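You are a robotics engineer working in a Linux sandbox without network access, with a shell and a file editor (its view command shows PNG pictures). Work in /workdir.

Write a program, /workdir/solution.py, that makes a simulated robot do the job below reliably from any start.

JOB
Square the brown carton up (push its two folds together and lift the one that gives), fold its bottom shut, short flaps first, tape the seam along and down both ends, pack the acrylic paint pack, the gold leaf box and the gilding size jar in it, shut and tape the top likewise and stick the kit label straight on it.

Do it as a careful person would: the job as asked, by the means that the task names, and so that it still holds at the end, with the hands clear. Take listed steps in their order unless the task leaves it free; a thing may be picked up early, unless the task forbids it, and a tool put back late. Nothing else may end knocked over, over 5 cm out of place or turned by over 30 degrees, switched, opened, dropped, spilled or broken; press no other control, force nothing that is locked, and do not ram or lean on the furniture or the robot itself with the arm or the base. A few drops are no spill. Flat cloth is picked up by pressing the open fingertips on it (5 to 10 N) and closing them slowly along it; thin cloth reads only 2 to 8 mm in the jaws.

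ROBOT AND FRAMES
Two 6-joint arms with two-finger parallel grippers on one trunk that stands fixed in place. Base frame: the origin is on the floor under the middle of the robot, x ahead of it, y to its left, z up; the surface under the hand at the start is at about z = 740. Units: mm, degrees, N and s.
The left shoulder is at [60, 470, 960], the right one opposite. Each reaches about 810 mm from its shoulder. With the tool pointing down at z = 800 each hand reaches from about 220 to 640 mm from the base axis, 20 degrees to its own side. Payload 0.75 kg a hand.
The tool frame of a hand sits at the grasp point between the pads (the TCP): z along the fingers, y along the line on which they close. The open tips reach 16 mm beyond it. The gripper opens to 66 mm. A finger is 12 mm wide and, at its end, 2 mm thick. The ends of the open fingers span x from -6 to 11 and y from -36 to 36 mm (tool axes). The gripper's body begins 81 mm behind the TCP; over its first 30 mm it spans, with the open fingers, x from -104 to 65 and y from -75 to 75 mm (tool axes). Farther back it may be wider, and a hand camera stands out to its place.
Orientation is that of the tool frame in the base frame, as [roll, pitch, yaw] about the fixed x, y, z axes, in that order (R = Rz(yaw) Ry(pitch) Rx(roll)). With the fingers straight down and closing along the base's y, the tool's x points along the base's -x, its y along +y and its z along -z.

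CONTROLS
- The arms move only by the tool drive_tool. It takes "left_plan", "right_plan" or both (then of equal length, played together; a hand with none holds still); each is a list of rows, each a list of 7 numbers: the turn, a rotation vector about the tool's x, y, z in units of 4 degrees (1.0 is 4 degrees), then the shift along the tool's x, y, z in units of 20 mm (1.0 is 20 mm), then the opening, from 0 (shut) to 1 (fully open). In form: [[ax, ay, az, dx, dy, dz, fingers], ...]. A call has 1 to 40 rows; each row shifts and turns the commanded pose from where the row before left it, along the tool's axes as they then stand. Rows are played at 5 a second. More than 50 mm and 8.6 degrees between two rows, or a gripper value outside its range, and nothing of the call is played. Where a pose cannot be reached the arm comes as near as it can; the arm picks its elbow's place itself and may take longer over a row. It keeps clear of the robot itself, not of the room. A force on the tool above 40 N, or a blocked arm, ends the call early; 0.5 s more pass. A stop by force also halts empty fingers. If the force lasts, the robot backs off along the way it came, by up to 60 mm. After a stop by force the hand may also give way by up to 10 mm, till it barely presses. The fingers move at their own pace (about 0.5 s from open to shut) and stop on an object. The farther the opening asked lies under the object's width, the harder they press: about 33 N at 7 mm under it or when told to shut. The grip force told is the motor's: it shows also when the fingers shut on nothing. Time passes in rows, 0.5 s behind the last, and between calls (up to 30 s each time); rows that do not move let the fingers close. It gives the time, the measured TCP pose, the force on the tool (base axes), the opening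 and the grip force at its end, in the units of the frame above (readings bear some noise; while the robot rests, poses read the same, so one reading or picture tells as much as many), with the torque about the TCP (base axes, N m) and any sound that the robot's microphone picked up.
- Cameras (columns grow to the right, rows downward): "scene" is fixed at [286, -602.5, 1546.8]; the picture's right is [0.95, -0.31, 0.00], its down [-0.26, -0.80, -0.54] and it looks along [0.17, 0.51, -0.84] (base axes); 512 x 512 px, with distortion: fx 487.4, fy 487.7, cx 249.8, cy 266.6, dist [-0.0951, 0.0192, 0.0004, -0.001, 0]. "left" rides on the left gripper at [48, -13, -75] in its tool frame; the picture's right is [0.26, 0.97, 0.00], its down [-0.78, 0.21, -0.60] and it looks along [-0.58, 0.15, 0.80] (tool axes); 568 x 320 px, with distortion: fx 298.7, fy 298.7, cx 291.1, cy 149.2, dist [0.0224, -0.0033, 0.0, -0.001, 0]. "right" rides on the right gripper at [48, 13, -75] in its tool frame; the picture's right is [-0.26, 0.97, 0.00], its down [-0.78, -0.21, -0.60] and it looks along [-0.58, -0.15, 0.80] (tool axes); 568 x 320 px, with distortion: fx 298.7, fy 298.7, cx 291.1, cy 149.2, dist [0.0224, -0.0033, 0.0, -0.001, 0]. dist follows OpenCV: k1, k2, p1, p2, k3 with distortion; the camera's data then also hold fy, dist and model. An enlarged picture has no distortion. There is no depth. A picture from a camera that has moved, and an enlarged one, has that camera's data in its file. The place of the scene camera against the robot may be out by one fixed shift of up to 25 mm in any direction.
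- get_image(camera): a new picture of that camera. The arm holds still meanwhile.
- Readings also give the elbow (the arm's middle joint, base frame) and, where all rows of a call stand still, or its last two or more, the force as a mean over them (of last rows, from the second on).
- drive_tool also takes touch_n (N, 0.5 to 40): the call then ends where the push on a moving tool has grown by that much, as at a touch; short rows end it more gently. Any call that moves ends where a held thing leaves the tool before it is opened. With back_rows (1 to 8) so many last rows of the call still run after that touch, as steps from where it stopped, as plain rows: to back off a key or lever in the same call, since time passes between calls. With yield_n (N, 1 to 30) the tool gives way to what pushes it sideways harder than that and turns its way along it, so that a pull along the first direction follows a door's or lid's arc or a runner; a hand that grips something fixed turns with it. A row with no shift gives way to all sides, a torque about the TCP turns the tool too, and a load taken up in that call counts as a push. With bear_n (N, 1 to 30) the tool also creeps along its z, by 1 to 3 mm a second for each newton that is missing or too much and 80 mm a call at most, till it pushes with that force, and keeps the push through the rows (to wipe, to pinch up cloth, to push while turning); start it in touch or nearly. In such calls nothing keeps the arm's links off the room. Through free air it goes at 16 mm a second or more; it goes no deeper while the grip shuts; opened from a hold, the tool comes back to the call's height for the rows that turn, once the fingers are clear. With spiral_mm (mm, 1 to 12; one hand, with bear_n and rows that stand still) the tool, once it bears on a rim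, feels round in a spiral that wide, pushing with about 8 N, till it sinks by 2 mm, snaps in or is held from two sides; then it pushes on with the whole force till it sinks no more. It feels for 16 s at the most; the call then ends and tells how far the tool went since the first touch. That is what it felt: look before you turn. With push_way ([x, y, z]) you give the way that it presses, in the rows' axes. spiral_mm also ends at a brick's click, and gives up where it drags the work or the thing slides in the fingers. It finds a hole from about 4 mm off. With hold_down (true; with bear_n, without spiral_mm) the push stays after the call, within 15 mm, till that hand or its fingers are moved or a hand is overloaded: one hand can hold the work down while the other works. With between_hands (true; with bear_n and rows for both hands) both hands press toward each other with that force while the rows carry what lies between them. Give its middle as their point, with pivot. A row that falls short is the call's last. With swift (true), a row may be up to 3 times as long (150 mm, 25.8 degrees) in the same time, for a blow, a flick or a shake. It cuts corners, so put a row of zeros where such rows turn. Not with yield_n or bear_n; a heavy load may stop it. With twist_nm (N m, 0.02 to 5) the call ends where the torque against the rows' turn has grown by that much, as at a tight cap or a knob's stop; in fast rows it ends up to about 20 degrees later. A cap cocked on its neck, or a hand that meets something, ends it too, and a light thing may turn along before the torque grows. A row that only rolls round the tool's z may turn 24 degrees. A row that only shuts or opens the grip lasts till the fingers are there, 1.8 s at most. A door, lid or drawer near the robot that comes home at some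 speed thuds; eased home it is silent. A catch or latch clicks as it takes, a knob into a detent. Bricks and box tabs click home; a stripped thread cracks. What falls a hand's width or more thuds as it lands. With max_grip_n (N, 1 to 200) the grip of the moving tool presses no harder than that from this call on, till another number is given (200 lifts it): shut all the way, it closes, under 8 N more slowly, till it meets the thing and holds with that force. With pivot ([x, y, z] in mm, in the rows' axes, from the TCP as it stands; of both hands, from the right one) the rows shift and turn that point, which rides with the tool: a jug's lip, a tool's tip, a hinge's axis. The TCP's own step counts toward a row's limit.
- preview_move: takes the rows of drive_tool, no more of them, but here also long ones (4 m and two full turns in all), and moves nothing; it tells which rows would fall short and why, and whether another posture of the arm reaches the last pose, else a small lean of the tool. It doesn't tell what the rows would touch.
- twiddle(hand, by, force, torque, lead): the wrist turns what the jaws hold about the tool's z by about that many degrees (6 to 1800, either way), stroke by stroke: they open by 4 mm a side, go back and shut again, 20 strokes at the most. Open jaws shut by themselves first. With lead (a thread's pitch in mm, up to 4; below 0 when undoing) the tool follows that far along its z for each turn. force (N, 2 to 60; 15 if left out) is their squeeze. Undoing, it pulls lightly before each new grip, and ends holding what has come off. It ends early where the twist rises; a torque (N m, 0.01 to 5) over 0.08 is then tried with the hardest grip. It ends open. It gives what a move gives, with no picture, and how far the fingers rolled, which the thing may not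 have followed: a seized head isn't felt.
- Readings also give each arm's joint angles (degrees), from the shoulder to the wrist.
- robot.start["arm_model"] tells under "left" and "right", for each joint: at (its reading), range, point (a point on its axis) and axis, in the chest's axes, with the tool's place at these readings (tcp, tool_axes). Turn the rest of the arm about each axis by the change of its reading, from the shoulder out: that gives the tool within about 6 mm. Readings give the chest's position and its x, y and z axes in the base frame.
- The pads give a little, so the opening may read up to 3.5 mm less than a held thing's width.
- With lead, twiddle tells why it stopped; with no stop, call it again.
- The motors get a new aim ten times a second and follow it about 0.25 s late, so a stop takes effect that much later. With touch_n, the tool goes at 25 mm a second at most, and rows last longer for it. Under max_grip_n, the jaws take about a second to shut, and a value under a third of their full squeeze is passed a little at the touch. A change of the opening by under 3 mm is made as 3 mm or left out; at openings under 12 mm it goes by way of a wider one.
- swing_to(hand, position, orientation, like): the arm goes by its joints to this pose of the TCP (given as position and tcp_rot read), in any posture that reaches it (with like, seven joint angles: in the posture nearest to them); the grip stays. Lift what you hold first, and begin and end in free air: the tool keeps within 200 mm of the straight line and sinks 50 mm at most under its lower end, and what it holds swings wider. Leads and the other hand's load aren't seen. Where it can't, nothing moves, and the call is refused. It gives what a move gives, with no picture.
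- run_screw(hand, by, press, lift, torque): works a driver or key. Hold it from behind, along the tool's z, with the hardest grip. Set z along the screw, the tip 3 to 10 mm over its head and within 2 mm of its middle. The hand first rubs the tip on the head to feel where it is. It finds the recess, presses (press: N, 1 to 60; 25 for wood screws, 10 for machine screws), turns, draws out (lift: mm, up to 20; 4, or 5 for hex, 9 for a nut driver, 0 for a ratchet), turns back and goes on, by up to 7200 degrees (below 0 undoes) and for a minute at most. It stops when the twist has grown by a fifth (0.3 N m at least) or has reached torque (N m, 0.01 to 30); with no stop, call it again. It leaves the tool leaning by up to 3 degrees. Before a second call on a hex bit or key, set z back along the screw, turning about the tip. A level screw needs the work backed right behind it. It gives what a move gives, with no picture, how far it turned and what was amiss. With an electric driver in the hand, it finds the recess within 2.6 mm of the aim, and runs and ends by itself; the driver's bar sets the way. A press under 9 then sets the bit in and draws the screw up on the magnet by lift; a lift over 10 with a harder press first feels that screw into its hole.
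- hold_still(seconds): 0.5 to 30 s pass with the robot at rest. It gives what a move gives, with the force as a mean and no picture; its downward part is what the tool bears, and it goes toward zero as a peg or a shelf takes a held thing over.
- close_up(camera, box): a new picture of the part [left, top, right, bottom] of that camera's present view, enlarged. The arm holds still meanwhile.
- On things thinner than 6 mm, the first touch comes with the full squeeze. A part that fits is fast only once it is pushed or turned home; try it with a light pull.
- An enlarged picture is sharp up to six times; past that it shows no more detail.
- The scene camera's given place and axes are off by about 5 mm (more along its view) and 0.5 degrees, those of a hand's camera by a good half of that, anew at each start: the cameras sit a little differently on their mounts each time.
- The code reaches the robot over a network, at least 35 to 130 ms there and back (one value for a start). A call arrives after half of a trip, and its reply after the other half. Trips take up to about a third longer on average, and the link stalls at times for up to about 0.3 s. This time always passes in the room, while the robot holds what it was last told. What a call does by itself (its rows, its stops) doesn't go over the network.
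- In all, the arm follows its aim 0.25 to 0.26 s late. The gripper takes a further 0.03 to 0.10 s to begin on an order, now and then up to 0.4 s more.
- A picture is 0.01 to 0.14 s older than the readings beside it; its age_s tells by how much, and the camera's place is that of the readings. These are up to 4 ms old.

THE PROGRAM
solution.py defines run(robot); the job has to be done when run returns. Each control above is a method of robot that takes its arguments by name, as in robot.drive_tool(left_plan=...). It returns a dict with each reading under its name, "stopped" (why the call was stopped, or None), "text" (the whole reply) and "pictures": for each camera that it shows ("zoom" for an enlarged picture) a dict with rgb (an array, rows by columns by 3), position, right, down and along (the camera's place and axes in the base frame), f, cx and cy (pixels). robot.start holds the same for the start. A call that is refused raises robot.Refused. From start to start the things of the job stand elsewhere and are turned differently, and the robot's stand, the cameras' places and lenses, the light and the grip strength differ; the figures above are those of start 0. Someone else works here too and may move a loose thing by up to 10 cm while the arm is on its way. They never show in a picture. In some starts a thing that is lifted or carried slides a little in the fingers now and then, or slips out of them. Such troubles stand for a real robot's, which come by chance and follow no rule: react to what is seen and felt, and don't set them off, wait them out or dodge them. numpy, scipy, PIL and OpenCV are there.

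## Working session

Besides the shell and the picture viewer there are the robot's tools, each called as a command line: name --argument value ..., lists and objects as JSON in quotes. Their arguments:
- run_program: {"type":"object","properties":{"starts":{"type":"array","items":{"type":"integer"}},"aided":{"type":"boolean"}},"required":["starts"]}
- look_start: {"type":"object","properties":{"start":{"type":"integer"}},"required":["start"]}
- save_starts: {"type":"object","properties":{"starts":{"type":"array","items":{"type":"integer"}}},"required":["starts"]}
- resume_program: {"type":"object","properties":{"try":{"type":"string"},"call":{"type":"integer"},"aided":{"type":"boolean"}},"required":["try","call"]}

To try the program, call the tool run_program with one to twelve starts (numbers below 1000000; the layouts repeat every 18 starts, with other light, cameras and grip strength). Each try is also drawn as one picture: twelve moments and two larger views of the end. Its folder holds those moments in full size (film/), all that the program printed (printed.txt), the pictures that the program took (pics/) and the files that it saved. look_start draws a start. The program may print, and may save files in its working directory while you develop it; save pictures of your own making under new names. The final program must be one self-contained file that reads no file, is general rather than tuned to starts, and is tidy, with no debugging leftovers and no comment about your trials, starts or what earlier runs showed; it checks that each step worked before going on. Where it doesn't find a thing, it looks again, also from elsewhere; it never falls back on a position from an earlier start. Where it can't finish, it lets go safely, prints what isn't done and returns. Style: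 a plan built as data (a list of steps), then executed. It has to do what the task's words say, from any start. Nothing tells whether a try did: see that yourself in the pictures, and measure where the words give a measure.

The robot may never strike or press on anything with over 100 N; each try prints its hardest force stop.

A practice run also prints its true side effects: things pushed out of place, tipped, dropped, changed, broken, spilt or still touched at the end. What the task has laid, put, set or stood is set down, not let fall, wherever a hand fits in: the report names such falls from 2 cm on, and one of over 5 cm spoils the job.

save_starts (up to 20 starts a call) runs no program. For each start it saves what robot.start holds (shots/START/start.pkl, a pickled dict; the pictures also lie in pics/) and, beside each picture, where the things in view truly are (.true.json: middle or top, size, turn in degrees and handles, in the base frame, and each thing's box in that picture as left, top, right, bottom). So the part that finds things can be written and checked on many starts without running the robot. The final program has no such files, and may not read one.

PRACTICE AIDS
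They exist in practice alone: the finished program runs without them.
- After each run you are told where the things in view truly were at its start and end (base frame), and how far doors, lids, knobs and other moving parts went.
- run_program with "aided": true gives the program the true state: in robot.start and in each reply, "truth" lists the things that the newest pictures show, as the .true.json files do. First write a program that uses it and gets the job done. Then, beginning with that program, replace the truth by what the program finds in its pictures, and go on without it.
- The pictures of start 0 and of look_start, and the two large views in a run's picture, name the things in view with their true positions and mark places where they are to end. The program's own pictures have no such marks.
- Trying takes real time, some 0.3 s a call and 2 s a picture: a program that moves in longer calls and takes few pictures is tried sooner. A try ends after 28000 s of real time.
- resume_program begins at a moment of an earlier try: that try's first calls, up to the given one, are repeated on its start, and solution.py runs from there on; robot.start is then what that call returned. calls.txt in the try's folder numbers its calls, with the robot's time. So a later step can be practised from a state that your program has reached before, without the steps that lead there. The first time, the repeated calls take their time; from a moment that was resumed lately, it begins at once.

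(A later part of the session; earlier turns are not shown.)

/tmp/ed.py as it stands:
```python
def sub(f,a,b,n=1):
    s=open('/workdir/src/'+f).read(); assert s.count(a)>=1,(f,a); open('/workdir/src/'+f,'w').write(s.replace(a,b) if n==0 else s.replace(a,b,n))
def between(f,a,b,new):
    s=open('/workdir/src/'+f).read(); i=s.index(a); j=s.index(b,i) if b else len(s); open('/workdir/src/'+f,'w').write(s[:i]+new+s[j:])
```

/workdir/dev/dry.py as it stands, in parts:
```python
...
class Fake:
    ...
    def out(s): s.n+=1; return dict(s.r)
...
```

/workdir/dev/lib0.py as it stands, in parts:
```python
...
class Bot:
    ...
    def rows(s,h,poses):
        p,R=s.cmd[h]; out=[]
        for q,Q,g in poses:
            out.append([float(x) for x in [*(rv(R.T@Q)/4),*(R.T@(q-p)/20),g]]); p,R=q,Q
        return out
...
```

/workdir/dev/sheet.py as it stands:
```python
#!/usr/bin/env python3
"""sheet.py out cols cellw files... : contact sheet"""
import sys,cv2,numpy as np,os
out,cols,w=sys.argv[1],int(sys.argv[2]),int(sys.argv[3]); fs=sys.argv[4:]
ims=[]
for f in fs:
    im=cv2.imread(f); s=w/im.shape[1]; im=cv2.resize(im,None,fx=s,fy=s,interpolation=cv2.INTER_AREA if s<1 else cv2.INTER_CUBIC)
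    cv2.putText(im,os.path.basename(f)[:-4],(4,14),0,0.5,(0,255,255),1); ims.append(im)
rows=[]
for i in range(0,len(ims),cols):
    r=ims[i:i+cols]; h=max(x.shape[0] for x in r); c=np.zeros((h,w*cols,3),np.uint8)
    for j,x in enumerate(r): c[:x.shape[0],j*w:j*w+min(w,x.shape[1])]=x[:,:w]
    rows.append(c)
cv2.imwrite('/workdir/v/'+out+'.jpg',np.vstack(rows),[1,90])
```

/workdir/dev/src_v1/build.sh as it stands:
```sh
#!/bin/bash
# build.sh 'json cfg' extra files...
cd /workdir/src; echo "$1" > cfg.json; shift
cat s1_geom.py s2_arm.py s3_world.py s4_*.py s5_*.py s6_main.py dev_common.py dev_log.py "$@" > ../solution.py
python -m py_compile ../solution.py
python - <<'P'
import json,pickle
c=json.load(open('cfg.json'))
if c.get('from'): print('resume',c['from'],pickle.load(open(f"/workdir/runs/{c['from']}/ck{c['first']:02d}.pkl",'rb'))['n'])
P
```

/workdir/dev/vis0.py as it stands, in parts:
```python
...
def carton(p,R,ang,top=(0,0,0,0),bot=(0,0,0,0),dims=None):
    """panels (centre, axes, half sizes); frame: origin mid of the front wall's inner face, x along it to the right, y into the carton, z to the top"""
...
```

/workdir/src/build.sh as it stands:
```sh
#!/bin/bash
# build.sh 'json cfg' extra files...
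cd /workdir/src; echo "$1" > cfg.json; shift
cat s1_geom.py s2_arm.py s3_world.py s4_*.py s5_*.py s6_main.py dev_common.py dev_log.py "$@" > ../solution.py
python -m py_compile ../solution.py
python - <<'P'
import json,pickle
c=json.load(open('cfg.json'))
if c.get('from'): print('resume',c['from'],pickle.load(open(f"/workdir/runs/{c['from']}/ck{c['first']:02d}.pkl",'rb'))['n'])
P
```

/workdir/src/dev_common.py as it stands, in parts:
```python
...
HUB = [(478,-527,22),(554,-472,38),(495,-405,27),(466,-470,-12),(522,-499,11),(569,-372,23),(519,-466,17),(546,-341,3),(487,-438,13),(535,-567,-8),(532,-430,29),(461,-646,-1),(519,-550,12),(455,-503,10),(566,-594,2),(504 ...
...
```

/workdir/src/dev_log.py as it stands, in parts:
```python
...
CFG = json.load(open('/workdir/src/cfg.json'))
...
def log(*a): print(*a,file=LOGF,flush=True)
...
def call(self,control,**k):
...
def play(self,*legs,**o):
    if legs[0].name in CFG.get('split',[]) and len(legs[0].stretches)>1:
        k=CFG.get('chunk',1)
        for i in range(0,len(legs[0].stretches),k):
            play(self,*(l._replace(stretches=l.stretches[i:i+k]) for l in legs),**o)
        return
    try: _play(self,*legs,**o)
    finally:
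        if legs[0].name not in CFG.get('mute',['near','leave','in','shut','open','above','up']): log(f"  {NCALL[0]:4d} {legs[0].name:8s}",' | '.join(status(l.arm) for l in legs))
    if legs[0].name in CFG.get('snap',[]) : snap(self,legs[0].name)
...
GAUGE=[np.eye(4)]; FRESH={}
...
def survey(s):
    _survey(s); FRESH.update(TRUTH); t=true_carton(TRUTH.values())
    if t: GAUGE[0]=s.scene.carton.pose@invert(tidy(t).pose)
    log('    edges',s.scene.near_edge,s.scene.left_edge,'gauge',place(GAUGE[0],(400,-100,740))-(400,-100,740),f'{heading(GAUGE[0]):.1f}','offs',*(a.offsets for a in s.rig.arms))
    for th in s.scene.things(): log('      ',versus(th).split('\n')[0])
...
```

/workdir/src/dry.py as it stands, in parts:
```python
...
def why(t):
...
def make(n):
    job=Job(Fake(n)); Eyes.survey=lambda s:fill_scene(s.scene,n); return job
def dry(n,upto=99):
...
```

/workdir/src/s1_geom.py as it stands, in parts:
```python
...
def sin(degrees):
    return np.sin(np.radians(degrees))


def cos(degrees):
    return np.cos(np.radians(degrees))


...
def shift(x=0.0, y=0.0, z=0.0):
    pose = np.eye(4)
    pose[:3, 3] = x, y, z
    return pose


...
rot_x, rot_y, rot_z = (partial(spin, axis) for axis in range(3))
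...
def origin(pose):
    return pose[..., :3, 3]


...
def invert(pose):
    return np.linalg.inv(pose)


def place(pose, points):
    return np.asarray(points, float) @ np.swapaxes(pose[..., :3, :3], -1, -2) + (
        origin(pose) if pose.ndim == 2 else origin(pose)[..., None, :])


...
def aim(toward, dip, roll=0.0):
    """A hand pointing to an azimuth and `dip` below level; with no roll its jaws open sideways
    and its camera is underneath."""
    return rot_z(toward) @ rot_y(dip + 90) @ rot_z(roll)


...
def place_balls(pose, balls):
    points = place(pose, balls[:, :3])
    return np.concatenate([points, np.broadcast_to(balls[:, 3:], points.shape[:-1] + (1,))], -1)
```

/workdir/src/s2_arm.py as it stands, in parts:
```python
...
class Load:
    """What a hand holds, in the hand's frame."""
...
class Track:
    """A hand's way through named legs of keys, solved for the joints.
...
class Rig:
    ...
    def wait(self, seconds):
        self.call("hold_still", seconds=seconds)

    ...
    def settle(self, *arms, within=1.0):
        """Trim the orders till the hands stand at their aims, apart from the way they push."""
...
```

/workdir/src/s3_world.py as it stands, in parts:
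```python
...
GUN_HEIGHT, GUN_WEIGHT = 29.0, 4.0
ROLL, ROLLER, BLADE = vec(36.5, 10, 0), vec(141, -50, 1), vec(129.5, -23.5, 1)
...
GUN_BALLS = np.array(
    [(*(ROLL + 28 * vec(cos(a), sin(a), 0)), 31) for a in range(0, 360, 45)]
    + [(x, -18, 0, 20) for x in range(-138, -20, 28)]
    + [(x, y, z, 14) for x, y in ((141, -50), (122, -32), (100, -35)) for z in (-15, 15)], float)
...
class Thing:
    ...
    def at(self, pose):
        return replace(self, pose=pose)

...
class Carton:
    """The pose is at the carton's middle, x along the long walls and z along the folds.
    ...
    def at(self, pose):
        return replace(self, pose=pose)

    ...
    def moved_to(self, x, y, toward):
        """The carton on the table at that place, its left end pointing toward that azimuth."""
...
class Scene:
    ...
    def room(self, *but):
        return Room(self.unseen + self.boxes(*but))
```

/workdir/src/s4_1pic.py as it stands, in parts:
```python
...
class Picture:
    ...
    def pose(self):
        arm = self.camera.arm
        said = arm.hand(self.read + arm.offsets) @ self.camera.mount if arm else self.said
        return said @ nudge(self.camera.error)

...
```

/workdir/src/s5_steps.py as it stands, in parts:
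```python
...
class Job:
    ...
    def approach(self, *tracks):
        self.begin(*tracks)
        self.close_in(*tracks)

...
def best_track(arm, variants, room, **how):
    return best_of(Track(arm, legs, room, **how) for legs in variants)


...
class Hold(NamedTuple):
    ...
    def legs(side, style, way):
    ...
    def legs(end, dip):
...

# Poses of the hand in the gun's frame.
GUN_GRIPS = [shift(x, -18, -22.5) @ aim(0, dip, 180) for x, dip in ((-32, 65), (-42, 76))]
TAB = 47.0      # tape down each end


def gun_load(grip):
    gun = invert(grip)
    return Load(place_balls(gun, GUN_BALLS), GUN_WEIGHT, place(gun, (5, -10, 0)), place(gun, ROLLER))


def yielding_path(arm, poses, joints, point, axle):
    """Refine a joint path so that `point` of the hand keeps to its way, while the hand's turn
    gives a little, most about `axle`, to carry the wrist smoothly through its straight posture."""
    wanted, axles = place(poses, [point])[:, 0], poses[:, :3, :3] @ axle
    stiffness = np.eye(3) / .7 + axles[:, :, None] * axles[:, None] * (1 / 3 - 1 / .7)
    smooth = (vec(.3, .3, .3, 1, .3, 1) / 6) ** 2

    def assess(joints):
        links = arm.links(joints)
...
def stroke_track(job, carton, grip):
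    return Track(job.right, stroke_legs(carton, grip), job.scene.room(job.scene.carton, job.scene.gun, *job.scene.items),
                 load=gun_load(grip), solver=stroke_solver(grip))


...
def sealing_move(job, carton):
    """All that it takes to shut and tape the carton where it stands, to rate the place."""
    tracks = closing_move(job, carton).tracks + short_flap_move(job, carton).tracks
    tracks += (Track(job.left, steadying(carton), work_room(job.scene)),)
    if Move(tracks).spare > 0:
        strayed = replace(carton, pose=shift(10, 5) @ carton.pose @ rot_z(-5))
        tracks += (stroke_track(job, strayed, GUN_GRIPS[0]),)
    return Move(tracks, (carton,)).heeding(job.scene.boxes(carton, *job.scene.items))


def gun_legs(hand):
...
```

resume_program --try "060_start36" --call 227 --aided true

```text
start 36: the program ran to its end; ended at 582 s after 25 calls; force stops 0; side effects: kit carton back bottom is still touched; kit carton front bottom is still touched; kit gun is still touched; picture: runs/062_start36/film.png
truly, at the start (base frame, mm): brown carton middle [408.0, -153.0, 742.0], turned -72.0 degrees; acrylic paint pack middle [326.0, 235.0, 754.0], turned -7.0 degrees; brown carton inside top [366.0, -167.0, 818.0], turned -72.0 degrees; gold leaf box middle [314.0, 109.0, 756.0], turned 82.0 degrees; gilding size jar middle [406.0, 82.0, 760.0], turned -163.0 degrees; kit label middle [539.0, 113.0, 815.0], turned -102.0 degrees; brown carton left bottom flap middle [318.0, -151.0, 748.0], turned to 0.0 degrees (shut 90.0, open 0.0); brown carton front bottom flap middle [324.0, -181.0, 742.0], turned to 0.0 degrees (shut 90.0, open 0.0); brown carton left wall middle [399.0, -125.0, 748.0], turned to 2.0 degrees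 (shut 90.0, open 0.0); brown carton left top flap middle [480.0, -98.0, 748.0], turned to 0.0 degrees (shut 90.0, open 0.0); brown carton front top flap middle [493.0, -126.0, 742.0], turned to 0.0 degrees (shut 90.0, open 0.0); brown carton back bottom flap middle [370.0, -323.0, 751.0], turned to 0.0 degrees (shut 90.0, open 0.0); brown carton back wall middle [455.0, -296.0, 751.0], turned to 178.0 degrees (shut 90.0, open 0.0); brown carton back top flap middle [539.0, -268.0, 751.0], turned to 0.0 degrees (shut 90.0, open 0.0); label feeder middle [564.0, 108.0, 777.0], turned -102.0 degrees
truly, at the end (base frame, mm): brown carton middle [300.0, -153.0, 869.0], turned -65.0 degrees; acrylic paint pack middle [326.0, 235.0, 754.0], turned -7.0 degrees; brown carton inside top [369.0, -119.0, 913.0], turned -65.0 degrees; gold leaf box middle [287.0, 386.0, 756.0], turned 180.0 degrees; gilding size jar middle [413.0, 411.0, 761.0], turned -163.0 degrees; kit label middle [539.0, 113.0, 815.0], turned -102.0 degrees; brown carton left bottom flap middle [340.0, -59.0, 914.0], turned to 89.7 degrees (shut 90.0, open 0.0); red tape gun middle [472.0, -297.0, 1001.0], turned 33.0 degrees; brown carton front bottom flap middle [334.0, -136.0, 921.0], turned to 88.3 degrees (shut 90.0, open 0.0); brown carton left wall middle [325.0, -25.0, 866.0], turned to 88.6 degrees (shut 90.0, open 0.0); brown carton back bottom flap middle [405.0, -106.0, 920.0], turned to 89.7 degrees (shut 90.0, open 0.0); brown carton back wall middle [440.0, -91.0, 869.0], turned to 91.4 degrees (shut 90.0, open 0.0); brown carton right bottom flap middle [399.0, -183.0, 918.0], turned to 89.7 degrees (shut 90.0, open 0.0); brown carton left top flap middle [326.0, -27.0, 781.0], turned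 to 0.0 degrees (shut 90.0, open 0.0); brown carton front top flap middle [300.0, -155.0, 780.0], turned to -0.8 degrees (shut 90.0, open 0.0); brown carton back top flap middle [440.0, -93.0, 780.0], turned to 2.5 degrees (shut 90.0, open 0.0)
truly, parts that move: brown carton left bottom flap turns from 90 (shut) to 0 (open) degrees: 0 at the start, 0 to 120.5 on the way, 89.7 at the end; brown carton front bottom flap turns from 90 (shut) to 0 (open) degrees: 0 at the start, 0 to 88.3 on the way, 88.3 at the end; brown carton left wall turns from 90 (shut) to 0 (open) degrees: 2 at the start, 2 to 133.7 on the way, 88.6 at the end; brown carton left top flap turns from 90 (shut) to 0 (open) degrees: 0 at the start, 0 to 0 on the way, 0 at the end; brown carton front top flap turns from 90 (shut) to 0 (open) degrees: 0 at the start, -0.8 to 0.9 on the way, -0.8 at the end; brown carton back bottom flap turns from 90 (shut) to 0 (open) degrees: 0 at the start, 0 to 89.7 on the way, 89.7 at the end; brown carton back wall turns from 90 (shut) to 0 (open) degrees: 178 at the start, 46.3 to 178 on the way, 91.4 at the end; brown carton back top flap turns from 90 (shut) to 0 (open) degrees: 0 at the start, -0.3 to 2.5 on the way, 2.5 at the end
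```

```bash
cd /workdir/runs/062_start36; cut -c1-170 log.txt | grep -v "^   *File\|\^\^\^"; ls snap*; cd /workdir; python dev/sheet.py a 4 400 $(ls runs/062_start36/snap*.jpg | tail -n +3 | head -8)
```

```text
== 6 tape the bottom (call 227, t 0, real 326)
     228 confirm True [69/96 d1.3 n1 p2] tape gun [ 460.  -556.1] 35 err [0.8 0.9] 0.5
   231 near     r [ 422 -603  800] e[-1.6  1.  -0.6] r0.2 F[-2  0  4] w35.8
       true [[300.0, -153.0, 869.0], -65.0, 90] [[460.0, -555.0, 769.0], 35.0, 0]
   238 in       r [ 442 -592  747] e[-2.3 -2.7  0.4] r0.2 F[-6  2  4] w35.8
   239 shut     r [ 442 -592  747] e[-1.8 -2.6  0.1] r0.3 F[-7  2  4] w21.8
   240 lift     r [ 441 -591  834] e[-2.6 -2.3 -2.7] r1.0 F[ -1   0 -10] w21.8
       true [[300.0, -153.0, 869.0], -65.0, 90] [[464.0, -553.0, 841.0], 35.0, 24]
   244 near     r [ 467 -280 1039] e[-2.5  2.  -2.8] r0.7 F[0 0 0] w21.8
       true [[300.0, -153.0, 869.0], -65.0, 90] [[468.0, -294.0, 998.0], 33.0, 112]
Traceback (most recent call last):
RecursionError: maximum recursion depth exceeded

       true [[300.0, -153.0, 869.0], -65.0, 90] [[472.0, -297.0, 1001.0], 33.0, 112]
snap_0232_near.jpg
snap_0232_near_right.jpg
snap_0241_lift.jpg
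snap_0241_lift_right.jpg
snap_0245_near.jpg
snap_0245_near_right.jpg
snap_0251_fail.jpg
snap_0251_fail_right.jpg
```

View /workdir/v/a.jpg

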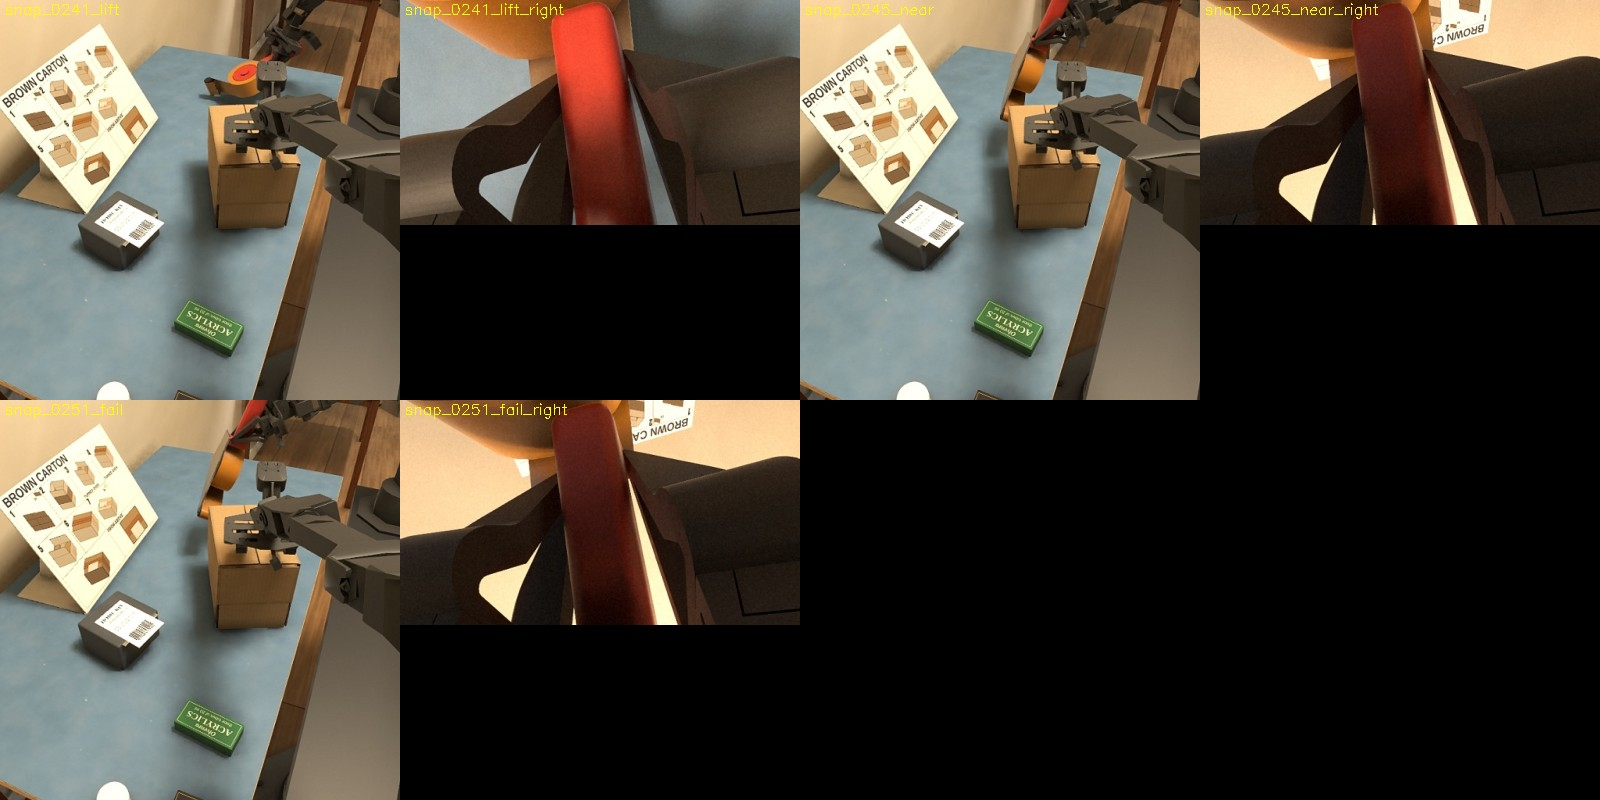

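```bash
cd /workdir/src; python - <<'E'
exec(open('/tmp/ed.py').read())
sub('dev_log.py',"len(legs[0].stretches)>1:","len(legs[0].stretches)>CFG.get('chunk',1):")
E
cat > /tmp/x1.py <<'E'

def experiment(job):
    rig,right,gun=job.rig,job.right,job.scene.gun
    def truth():
        r=rig.call('get_image',camera='right'); cv2.imwrite(f'snap_{NCALL[0]:04d}.jpg',r['pictures']['right']['rgb'][...,::-1]); return [t for t in r['truth'] if t['name']=='red tape gun'][0]
    for x,dip,z in ((-32,65,-22.5),(-27,65,-25.5),(-25,55,-25),(-24,46,-24),(-34,76,-25.5),(-32,65,-22.5)):
        grip=shift(x,-18,z)@aim(0,dip,180); fetch=Track(right,gun_legs(gun.pose@grip),job.scene.room(gun))
        if fetch.spare<=0: log(x,dip,z,'spare',fetch.spare); continue
        job.approach(fetch); t=truth(); gun.pose=GAUGE[0]@shift(*t['centre'][:2],769)@rot_z(t['yaw'])
        fetch=Track(right,gun_legs(gun.pose@grip),job.scene.room(gun)); job.approach(fetch)
        job.play('in',fetch); rig.settle(right,within=.8); job.play('shut',fetch,max_grip_n=200); F=LAST['right_grip_force']; right.load=gun_load(grip)
        job.play('lift',fetch); t1=truth(); rig.wait(4); t2=truth()
        log(x,dip,z,'grip',F,right.width,'tilt',t1['tilt'],t2['tilt'],'z',t2['centre'][2]-769-(origin(right.pose)[2]-769-z),LAST['right_wrist_torque'])
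        job.play('above',fetch); job.play('down',fetch); right.load=Load(); job.play('open',fetch); job.play('leave',fetch)
E
./build.sh '{"from":"060_start36","first":6,"upto":6,"mute":["near","in","shut","lift","above","down","open","leave"]}' /tmp/x1.py
```

```text
resume 060_start36 227
```

resume_program --try "060_start36" --call 227 --aided true

```text
start 36: the program ran to its end; ended at 729 s after 137 calls; force stops 0; side effects: kit carton back bottom is still touched; kit carton front bottom is still touched; picture: runs/063_start36/film.png
truly, at the start (base frame, mm): brown carton middle [408.0, -153.0, 742.0], turned -72.0 degrees; acrylic paint pack middle [326.0, 235.0, 754.0], turned -7.0 degrees; brown carton inside top [366.0, -167.0, 818.0], turned -72.0 degrees; gold leaf box middle [314.0, 109.0, 756.0], turned 82.0 degrees; gilding size jar middle [406.0, 82.0, 760.0], turned -163.0 degrees; kit label middle [539.0, 113.0, 815.0], turned -102.0 degrees; brown carton left bottom flap middle [318.0, -151.0, 748.0], turned to 0.0 degrees (shut 90.0, open 0.0); brown carton front bottom flap middle [324.0, -181.0, 742.0], turned to 0.0 degrees (shut 90.0, open 0.0); brown carton left wall middle [399.0, -125.0, 748.0], turned to 2.0 degrees (shut 90.0, open 0.0); brown carton left top flap middle [480.0, -98.0, 748.0], turned to 0.0 degrees (shut 90.0, open 0.0); brown carton front top flap middle [493.0, -126.0, 742.0], turned to 0.0 degrees (shut 90.0, open 0.0); brown carton back bottom flap middle [370.0, -323.0, 751.0], turned to 0.0 degrees (shut 90.0, open 0.0); brown carton back wall middle [455.0, -296.0, 751.0], turned to 178.0 degrees (shut 90.0, open 0.0); brown carton back top flap middle [539.0, -268.0, 751.0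], turned to 0.0 degrees (shut 90.0, open 0.0); label feeder middle [564.0, 108.0, 777.0], turned -102.0 degrees
truly, at the end (base frame, mm): brown carton middle [300.0, -153.0, 868.0], turned -65.0 degrees; acrylic paint pack middle [326.0, 235.0, 754.0], turned -7.0 degrees; brown carton inside top [370.0, -119.0, 913.0], turned -65.0 degrees; gold leaf box middle [287.0, 386.0, 756.0], turned 180.0 degrees; gilding size jar middle [413.0, 411.0, 761.0], turned -163.0 degrees; kit label middle [539.0, 113.0, 815.0], turned -102.0 degrees; brown carton left bottom flap middle [340.0, -59.0, 914.0], turned to 89.7 degrees (shut 90.0, open 0.0); brown carton front bottom flap middle [335.0, -135.0, 920.0], turned to 89.1 degrees (shut 90.0, open 0.0); brown carton left wall middle [325.0, -25.0, 866.0], turned to 88.6 degrees (shut 90.0, open 0.0); brown carton back bottom flap middle [406.0, -106.0, 919.0], turned to 90.0 degrees (shut 90.0, open 0.0); brown carton back wall middle [441.0, -90.0, 868.0], turned to 91.4 degrees (shut 90.0, open 0.0); brown carton right bottom flap middle [400.0, -182.0, 916.0], turned to 89.7 degrees (shut 90.0, open 0.0); red tape gun middle [459.0, -543.0, 769.0], turned 36.0 degrees; brown carton left top flap middle [326.0, -26.0, 781.0], turned to -0.0 degrees (shut 90.0, open 0.0); brown carton front top flap middle [300.0, -154.0, 779.0], turned to -1.1 degrees (shut 90.0, open 0.0); brown carton back top flap middle [440.0, -93.0, 780.0], turned to 2.7 degrees (shut 90.0, open 0.0)
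truly, parts that move: brown carton left bottom flap turns from 90 (shut) to 0 (open) degrees: 0 at the start, 0 to 89.7 on the way, 89.7 at the end; brown carton front bottom flap turns from 90 (shut) to 0 (open) degrees: 0 at the start, 0 to 89.1 on the way, 89.1 at the end; brown carton left wall turns from 90 (shut) to 0 (open) degrees: 2 at the start, 2 to 88.7 on the way, 88.6 at the end; brown carton left top flap turns from 90 (shut) to 0 (open) degrees: 0 at the start, 0 to 0 on the way, -0 at the end; brown carton front top flap turns from 90 (shut) to 0 (open) degrees: 0 at the start, -1.1 to 0 on the way, -1.1 at the end; brown carton back bottom flap turns from 90 (shut) to 0 (open) degrees: 0 at the start, 0 to 90 on the way, 90 at the end; brown carton back wall turns from 90 (shut) to 0 (open) degrees: 178 at the start, 91.3 to 178 on the way, 91.4 at the end; brown carton back top flap turns from 90 (shut) to 0 (open) degrees: 0 at the start, 0 to 2.8 on the way, 2.7 at the end
```

```bash
cd /workdir/runs/063_start36; cut -c1-170 log.txt | grep -v "^   *File\|\^\^\^"
```

```text
-32 65 -22.5 grip 23.0 21.8 tilt 25 25 z -15.7532003121745 [-0.26, 0.1, -0.02]
-27 65 -25.5 grip 22.3 21.8 tilt 16 24 z -16.86240941805852 [-0.23, 0.09, -0.04]
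-25 55 -25 grip 23.2 21.8 tilt 15 15 z -9.74383038659846 [-0.28, 0.11, -0.05]
-24 46 -24 grip 22.9 21.8 tilt 6 6 z -3.5509195842080317 [-0.2, 0.14, 0.13]
-34 76 -25.5 grip 23.6 21.8 tilt 9 28 z -19.28722414073536 [-0.12, 0.17, -0.03]
-32 65 -22.5 grip 22.8 21.8 tilt 25 25 z -17.683388814341015 [-0.27, 0.22, -0.03]
end 364
```

```bash
cd /workdir/src; export OMP_NUM_THREADS=1 OPENBLAS_NUM_THREADS=1; cat > /tmp/r1.py <<'E'
import sys; sys.argv=sys.argv[:1]
exec(open('/workdir/src/dry.py').read())
g=lambda dip:shift(-24,-18,-21)@aim(0,dip,180)
for n in range(18):
    job=make(n); job.eyes.survey(); S=job.scene; S.carton=Carton(np.eye(4)).moved_to(365,-130,120) if 0 else Carton(shift(365,-130,866.5)@rot_z(120)); out=[]
    for dip in (40,50,60):
        t=best_track(job.right,(gun_legs(S.gun.pose@g(dip)@rot_z(tw)) for tw in (0,)),S.room(S.gun)); out.append(f'{t.spare:3.0f} {why(t) if t.spare<8 else "":34s}')
    print(n,HUB[n],*out)
job=make(13); job.eyes.survey(); S=job.scene
for z in (866.5,792.2):
  for x in (365,385):
    for y in (-70,-130,-190):
        row=[]
        for az in (90,100,110,120,130):
            c=Carton(shift(x,y,z)@rot_z(az)); t=stroke_track(job,c,g(40)); row.append(f'{t.spare:3.0f} {(why(t) if t.spare<8 else "q5 %.0f"%np.abs(t.rows[:,4]).min())[:24]:24s}')
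        print(z,x,y,*row)
E
python /tmp/r1.py
```

```text
0 (478, -527, 22)  -5 r:table@in                          12                                     12                                   
1 (554, -472, 38)  -5 r:table@open                        12                                     12                                   
2 (495, -405, 27)  -5 r:table@in                          12                                     12                                   
3 (466, -470, -12) -33 r:box[-32   0 768]ball24@near       -4 r:box[-32   0 768]ball24@near        1 r:q6=104@above                    
4 (522, -499, 11)  -5 r:table@in                          12                                     12                                   
5 (569, -372, 23)  -5 r:table@in                          12                                     12                                   
6 (519, -466, 17)  -5 r:table@in                          12                                     12                                   
7 (546, -341, 3)  -5 r:table@in                          12                                     12                                   
8 (487, -438, 13)  -7 r:box[-32   0 768]ball23@leave      12                                     12                                   
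9 (535, -567, -8)  -5 r:table@in                          12                                      6 r:q6=87@above                     
10 (532, -430, 29)  -5 r:table@in                          12                                     12                                   
11 (461, -646, -1)  -5 r:table@in                           6 r:box[-32   0 768]ball23@near       12                                   
12 (519, -550, 12)  -5 r:table@in                          12                                     12                                   
13 (455, -503, 10) -35 r:box[-32   0 768]ball23@near       -5 r:box[-32   0 768]ball23@near       12                                   
14 (566, -594, 2)  -5 r:table@in                          12                                     12                                   
15 (504, -558, 13)  -5 r:table@in                          12                                     12                                   
16 (523, -476, 7)  -5 r:table@in                          12                                     12                                   
17 (491, -488, -5)  -6 r:q4=178@in                         -5 r:q4=177@in                        -71 r:q4=243@leave                    
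866.5 365 -70 -inf r:reach                  -inf r:reach                  -inf r:reach                  -inf r:reach                  -inf r:reach                 
866.5 365 -130 -inf r:reach                  -inf r:reach                  -inf r:reach                  -inf r:reach                   12 q5 43                   
866.5 365 -190 -inf r:reach                  -inf r:reach                  -inf r:reach                   12 q5 41                     12 q5 47                   
866.5 385 -70 -inf r:reach                  -inf r:reach                  -inf r:reach                  -inf r:reach                  -inf r:reach                 
866.5 385 -130 -inf r:reach                  -inf r:reach                  -inf r:reach                  -inf r:reach                   12 q5 44                   
866.5 385 -190 -inf r:reach                  -inf r:reach                  -inf r:reach                   12 q5 42                     12 q5 48                   
792.2 365 -70 -inf r:reach                  -inf r:reach                  -inf r:reach                  -inf r:reach                  -inf r:reach                 
792.2 365 -130 -inf r:reach                  -inf r:reach                  -inf r:reach                  -inf r:reach                   12 q5 31                   
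792.2 365 -190 -inf r:reach                  -inf r:reach                    4 r:q2=63@finish            12 q5 28                     12 q5 35                   
792.2 385 -70 -inf r:reach                  -inf r:reach                  -inf r:reach                  -inf r:reach                  -inf r:reach                 
792.2 385 -130 -inf r:reach                  -inf r:reach                  -inf r:reach                  -inf r:reach                   12 q5 32                   
792.2 385 -190 -inf r:reach                  -inf r:reach                    0 r:q3=22@finish            12 q5 29                     12 q5 35                   
```

```bash
cd /workdir/src; export OMP_NUM_THREADS=1 OPENBLAS_NUM_THREADS=1; python - <<'E'
exec(open('/tmp/ed.py').read())
f='s5_steps.py'
between(f,'# Poses of the hand in the gun','TAB = 47','''GUN_DIP = 40.0      # between fingers and handle, once the handle's tail rests against the palm
''')
between(f,'def gun_load','def yielding_path','''def gun_grips(dip):
    """The hand in the gun's frame as it takes the gun at that dip, and once the gun has sagged."""
    depth = 21.5 / sin(dip)
    pivot = shift(-25 - depth * cos(dip), -18, 0)
    return [pivot @ aim(0, each, 180) @ shift(z=depth) for each in (dip, GUN_DIP)]


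def gun_load(grip):
    gun = invert(grip)
    return Load(place_balls(gun, GUN_BALLS), GUN_WEIGHT, place(gun, (5, -10, 0)), place(gun, ROLLER))


''')
sub(f,'''        strayed = replace(carton, pose=shift(10, 5) @ carton.pose @ rot_z(-5))
        tracks += (stroke_track(job, strayed, GUN_GRIPS[0]),)''','''        strayed = carton.at(shift(8, 8) @ carton.pose @ rot_z(-7))
        tracks += (stroke_track(job, strayed, gun_grips(55)[1]),)''')
E
cat > /tmp/r2.py <<'E'
import sys; sys.argv=sys.argv[:1]
exec(open('/workdir/src/dry.py').read())
job=make(7); job.eyes.survey(); S=job.scene
for z in (866.5,792.2):
  for x in (365,395):
    for y in (-130,-160,-190,-220):
        row=[]
        for az in (118,124,130,136,142):
            S.carton=c=Carton(shift(x,y,z)@rot_z(az)); m=sealing_move(job,c); t=min(m.tracks,key=lambda t:t.spare); row.append(f'{m.spare:3.0f} {(str(m.tracks.index(t))+why(t) if t.spare<8 else "")[:22]:22s}')
        print(int(z),x,y,*row)
E
python /tmp/r2.py
```

```text
866 365 -130 -inf 7r:reach               -inf 7r:reach                -1 2r:q3=21@near          -inf 2r:reach               -inf 2r:reach              
866 365 -160 -inf 7r:reach               -inf 7r:reach                 9                        -inf 2r:reach               -inf 2r:reach              
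866 365 -190 -inf 6l:reach                 9                         -5 4l:q3=17@leave         -inf 2r:reach               -inf 2r:reach              
866 365 -220 -inf 4l:reach               -inf 4l:reach               -inf 4l:reach               -inf 4l:reach               -inf 2r:reach              
866 395 -130 -inf 7r:reach               -inf 2r:reach               -inf 2r:reach               -inf 2r:reach               -inf 2r:reach              
866 395 -160 -inf 6l:reach               -inf 7r:reach               -inf 2r:reach               -inf 2r:reach               -inf 2r:reach              
866 395 -190 -inf 6l:reach               -inf 4l:reach               -inf 2r:reach               -inf 2r:reach               -inf 2r:reach              
866 395 -220 -inf 4l:reach               -inf 4l:reach               -inf 2r:reach               -inf 2r:reach               -inf 2r:reach              
792 365 -130 -inf 7r:reach               -inf 7r:reach                 4 7r:q2=63@finish        -inf 2r:reach               -inf 2r:reach              
792 365 -160 -inf 7r:reach                 4 7r:q2=63@finish          5 1l:box[-32   0 768]bal  -4 1l:box[-32   0 768]bal -inf 2r:reach              
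792 365 -190   3 6l:q2=64@press          10                          6 4l:q2=61@leave          -4 1l:box[-32   0 768]bal -inf 2r:reach              
792 365 -220 -inf 4l:reach               -inf 4l:reach               -inf 4l:reach               -inf 4l:reach               -inf 4l:reach              
792 395 -130 -inf 7r:reach               -inf 7r:reach               -inf 2r:reach               -inf 2r:reach               -inf 2r:reach              
792 395 -160 -inf 7r:reach                -3 7r:q3=19@finish          0 2r:q3=22@near          -inf 2r:reach               -inf 2r:reach              
792 395 -190 -inf 6l:reach                 4 6l:q2=63@press           1 4l:q2=66@leave         -inf 2r:reach               -inf 2r:reach              
792 395 -220 -inf 4l:reach               -inf 4l:reach               -inf 4l:reach               -inf 2r:reach               -inf 2r:reach              
```

```bash
cd /workdir/src; export OMP_NUM_THREADS=1 OPENBLAS_NUM_THREADS=1; cat > /tmp/r1.py <<'E'
import sys; sys.argv=sys.argv[:1]
exec(open('/workdir/src/dry.py').read())
g=lambda dip:shift(-25,-18,-21)@aim(0,dip,0)
out=[]
for n in range(18):
    job=make(n); job.eyes.survey(); S=job.scene; S.carton=Carton(shift(365,-150,866.5)@rot_z(120))
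    out.append([round(best_track(job.right,(gun_legs(S.gun.pose@g(dip)@rot_z(tw)) for tw in (0,)),S.room(S.gun)).spare) for dip in (54,62,70)])
print(out)
job=make(13); job.eyes.survey(); S=job.scene
for z in (866.5,792.2):
  for x in (365,):
    for y in (-100,-130,-160,-190):
        row=[]
        for az in (100,110,120,130):
            c=Carton(shift(x,y,z)@rot_z(az)); t=stroke_track(job,c,g(54)); row.append(f'{t.spare:3.0f} {(why(t) if t.spare<8 else "q5 %.0f q6 %.0f %.0f"%(np.abs(t.rows[:,4]).min(),t.rows[:,5].min(),t.rows[:,5].max()))[:24]:24s}')
        print(z,x,y,*row)
E
python /tmp/r1.py
```

```text
[[12, 12, 12], [12, 12, 12], [12, 12, 12], [8, -2, 12], [12, 12, 12], [12, 12, 12], [12, 12, 12], [12, 12, 12], [12, 12, 12], [6, 12, 12], [12, 12, 12], [12, 12, 12], [12, 12, 12], [12, 12, 12], [12, 12, 12], [12, 12, 12], [12, 12, 12], [-8, -40, 12]]
866.5 365 -100 -inf r:reach                  -inf r:reach                  -inf r:reach                  -66 r:q6=238@leave          
866.5 365 -130 -inf r:reach                  -inf r:reach                  -68 r:q6=240@leave           -69 r:q6=241@leave          
866.5 365 -160 -inf r:reach                  -70 r:q6=242@leave           -71 r:q6=243@leave           -72 r:q6=244@leave          
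866.5 365 -190 -inf r:reach                  -73 r:q6=245@leave           -73 r:q6=245@leave           -74 r:q6=246@leave          
792.2 365 -100 -inf r:reach                  -inf r:reach                  -77 r:q6=249@finish          -79 r:q6=251@leave          
792.2 365 -130 -inf r:reach                  -inf r:reach                  -80 r:q6=252@leave           -82 r:q6=254@leave          
792.2 365 -160 -inf r:reach                  -78 r:q4=-250@finish         -80 r:q4=-252@finish         -86 r:q6=258@leave          
792.2 365 -190   0 r:q2=67@finish           -77 r:q4=-249@finish         -81 r:q4=-253@finish         -85 r:q4=-257@finish        
```

```bash
cd /workdir; ls; wc -l src/*; cat src/build.sh
```

```text
__pycache__
dev
pics
runs
shots
solution.py
src
start0
v
    10 src/build.sh
     1 src/cfg.json
    66 src/dev_common.py
   122 src/dev_log.py
    49 src/dry.py
    33 src/off.py
   188 src/s1_geom.py
   431 src/s2_arm.py
   216 src/s3_world.py
   284 src/s4_1pic.py
   246 src/s4_2eyes.py
   881 src/s5_steps.py
    34 src/s6_main.py
  2561 total
#!/bin/bash
# build.sh 'json cfg' extra files...
cd /workdir/src; echo "$1" > cfg.json; shift
cat s1_geom.py s2_arm.py s3_world.py s4_*.py s5_*.py s6_main.py dev_common.py dev_log.py "$@" > ../solution.py
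python -m py_compile ../solution.py
python - <<'P'
import json,pickle
c=json.load(open('cfg.json'))
if c.get('from'): print('resume',c['from'],pickle.load(open(f"/workdir/runs/{c['from']}/ck{c['first']:02d}.pkl",'rb'))['n'])
P
```

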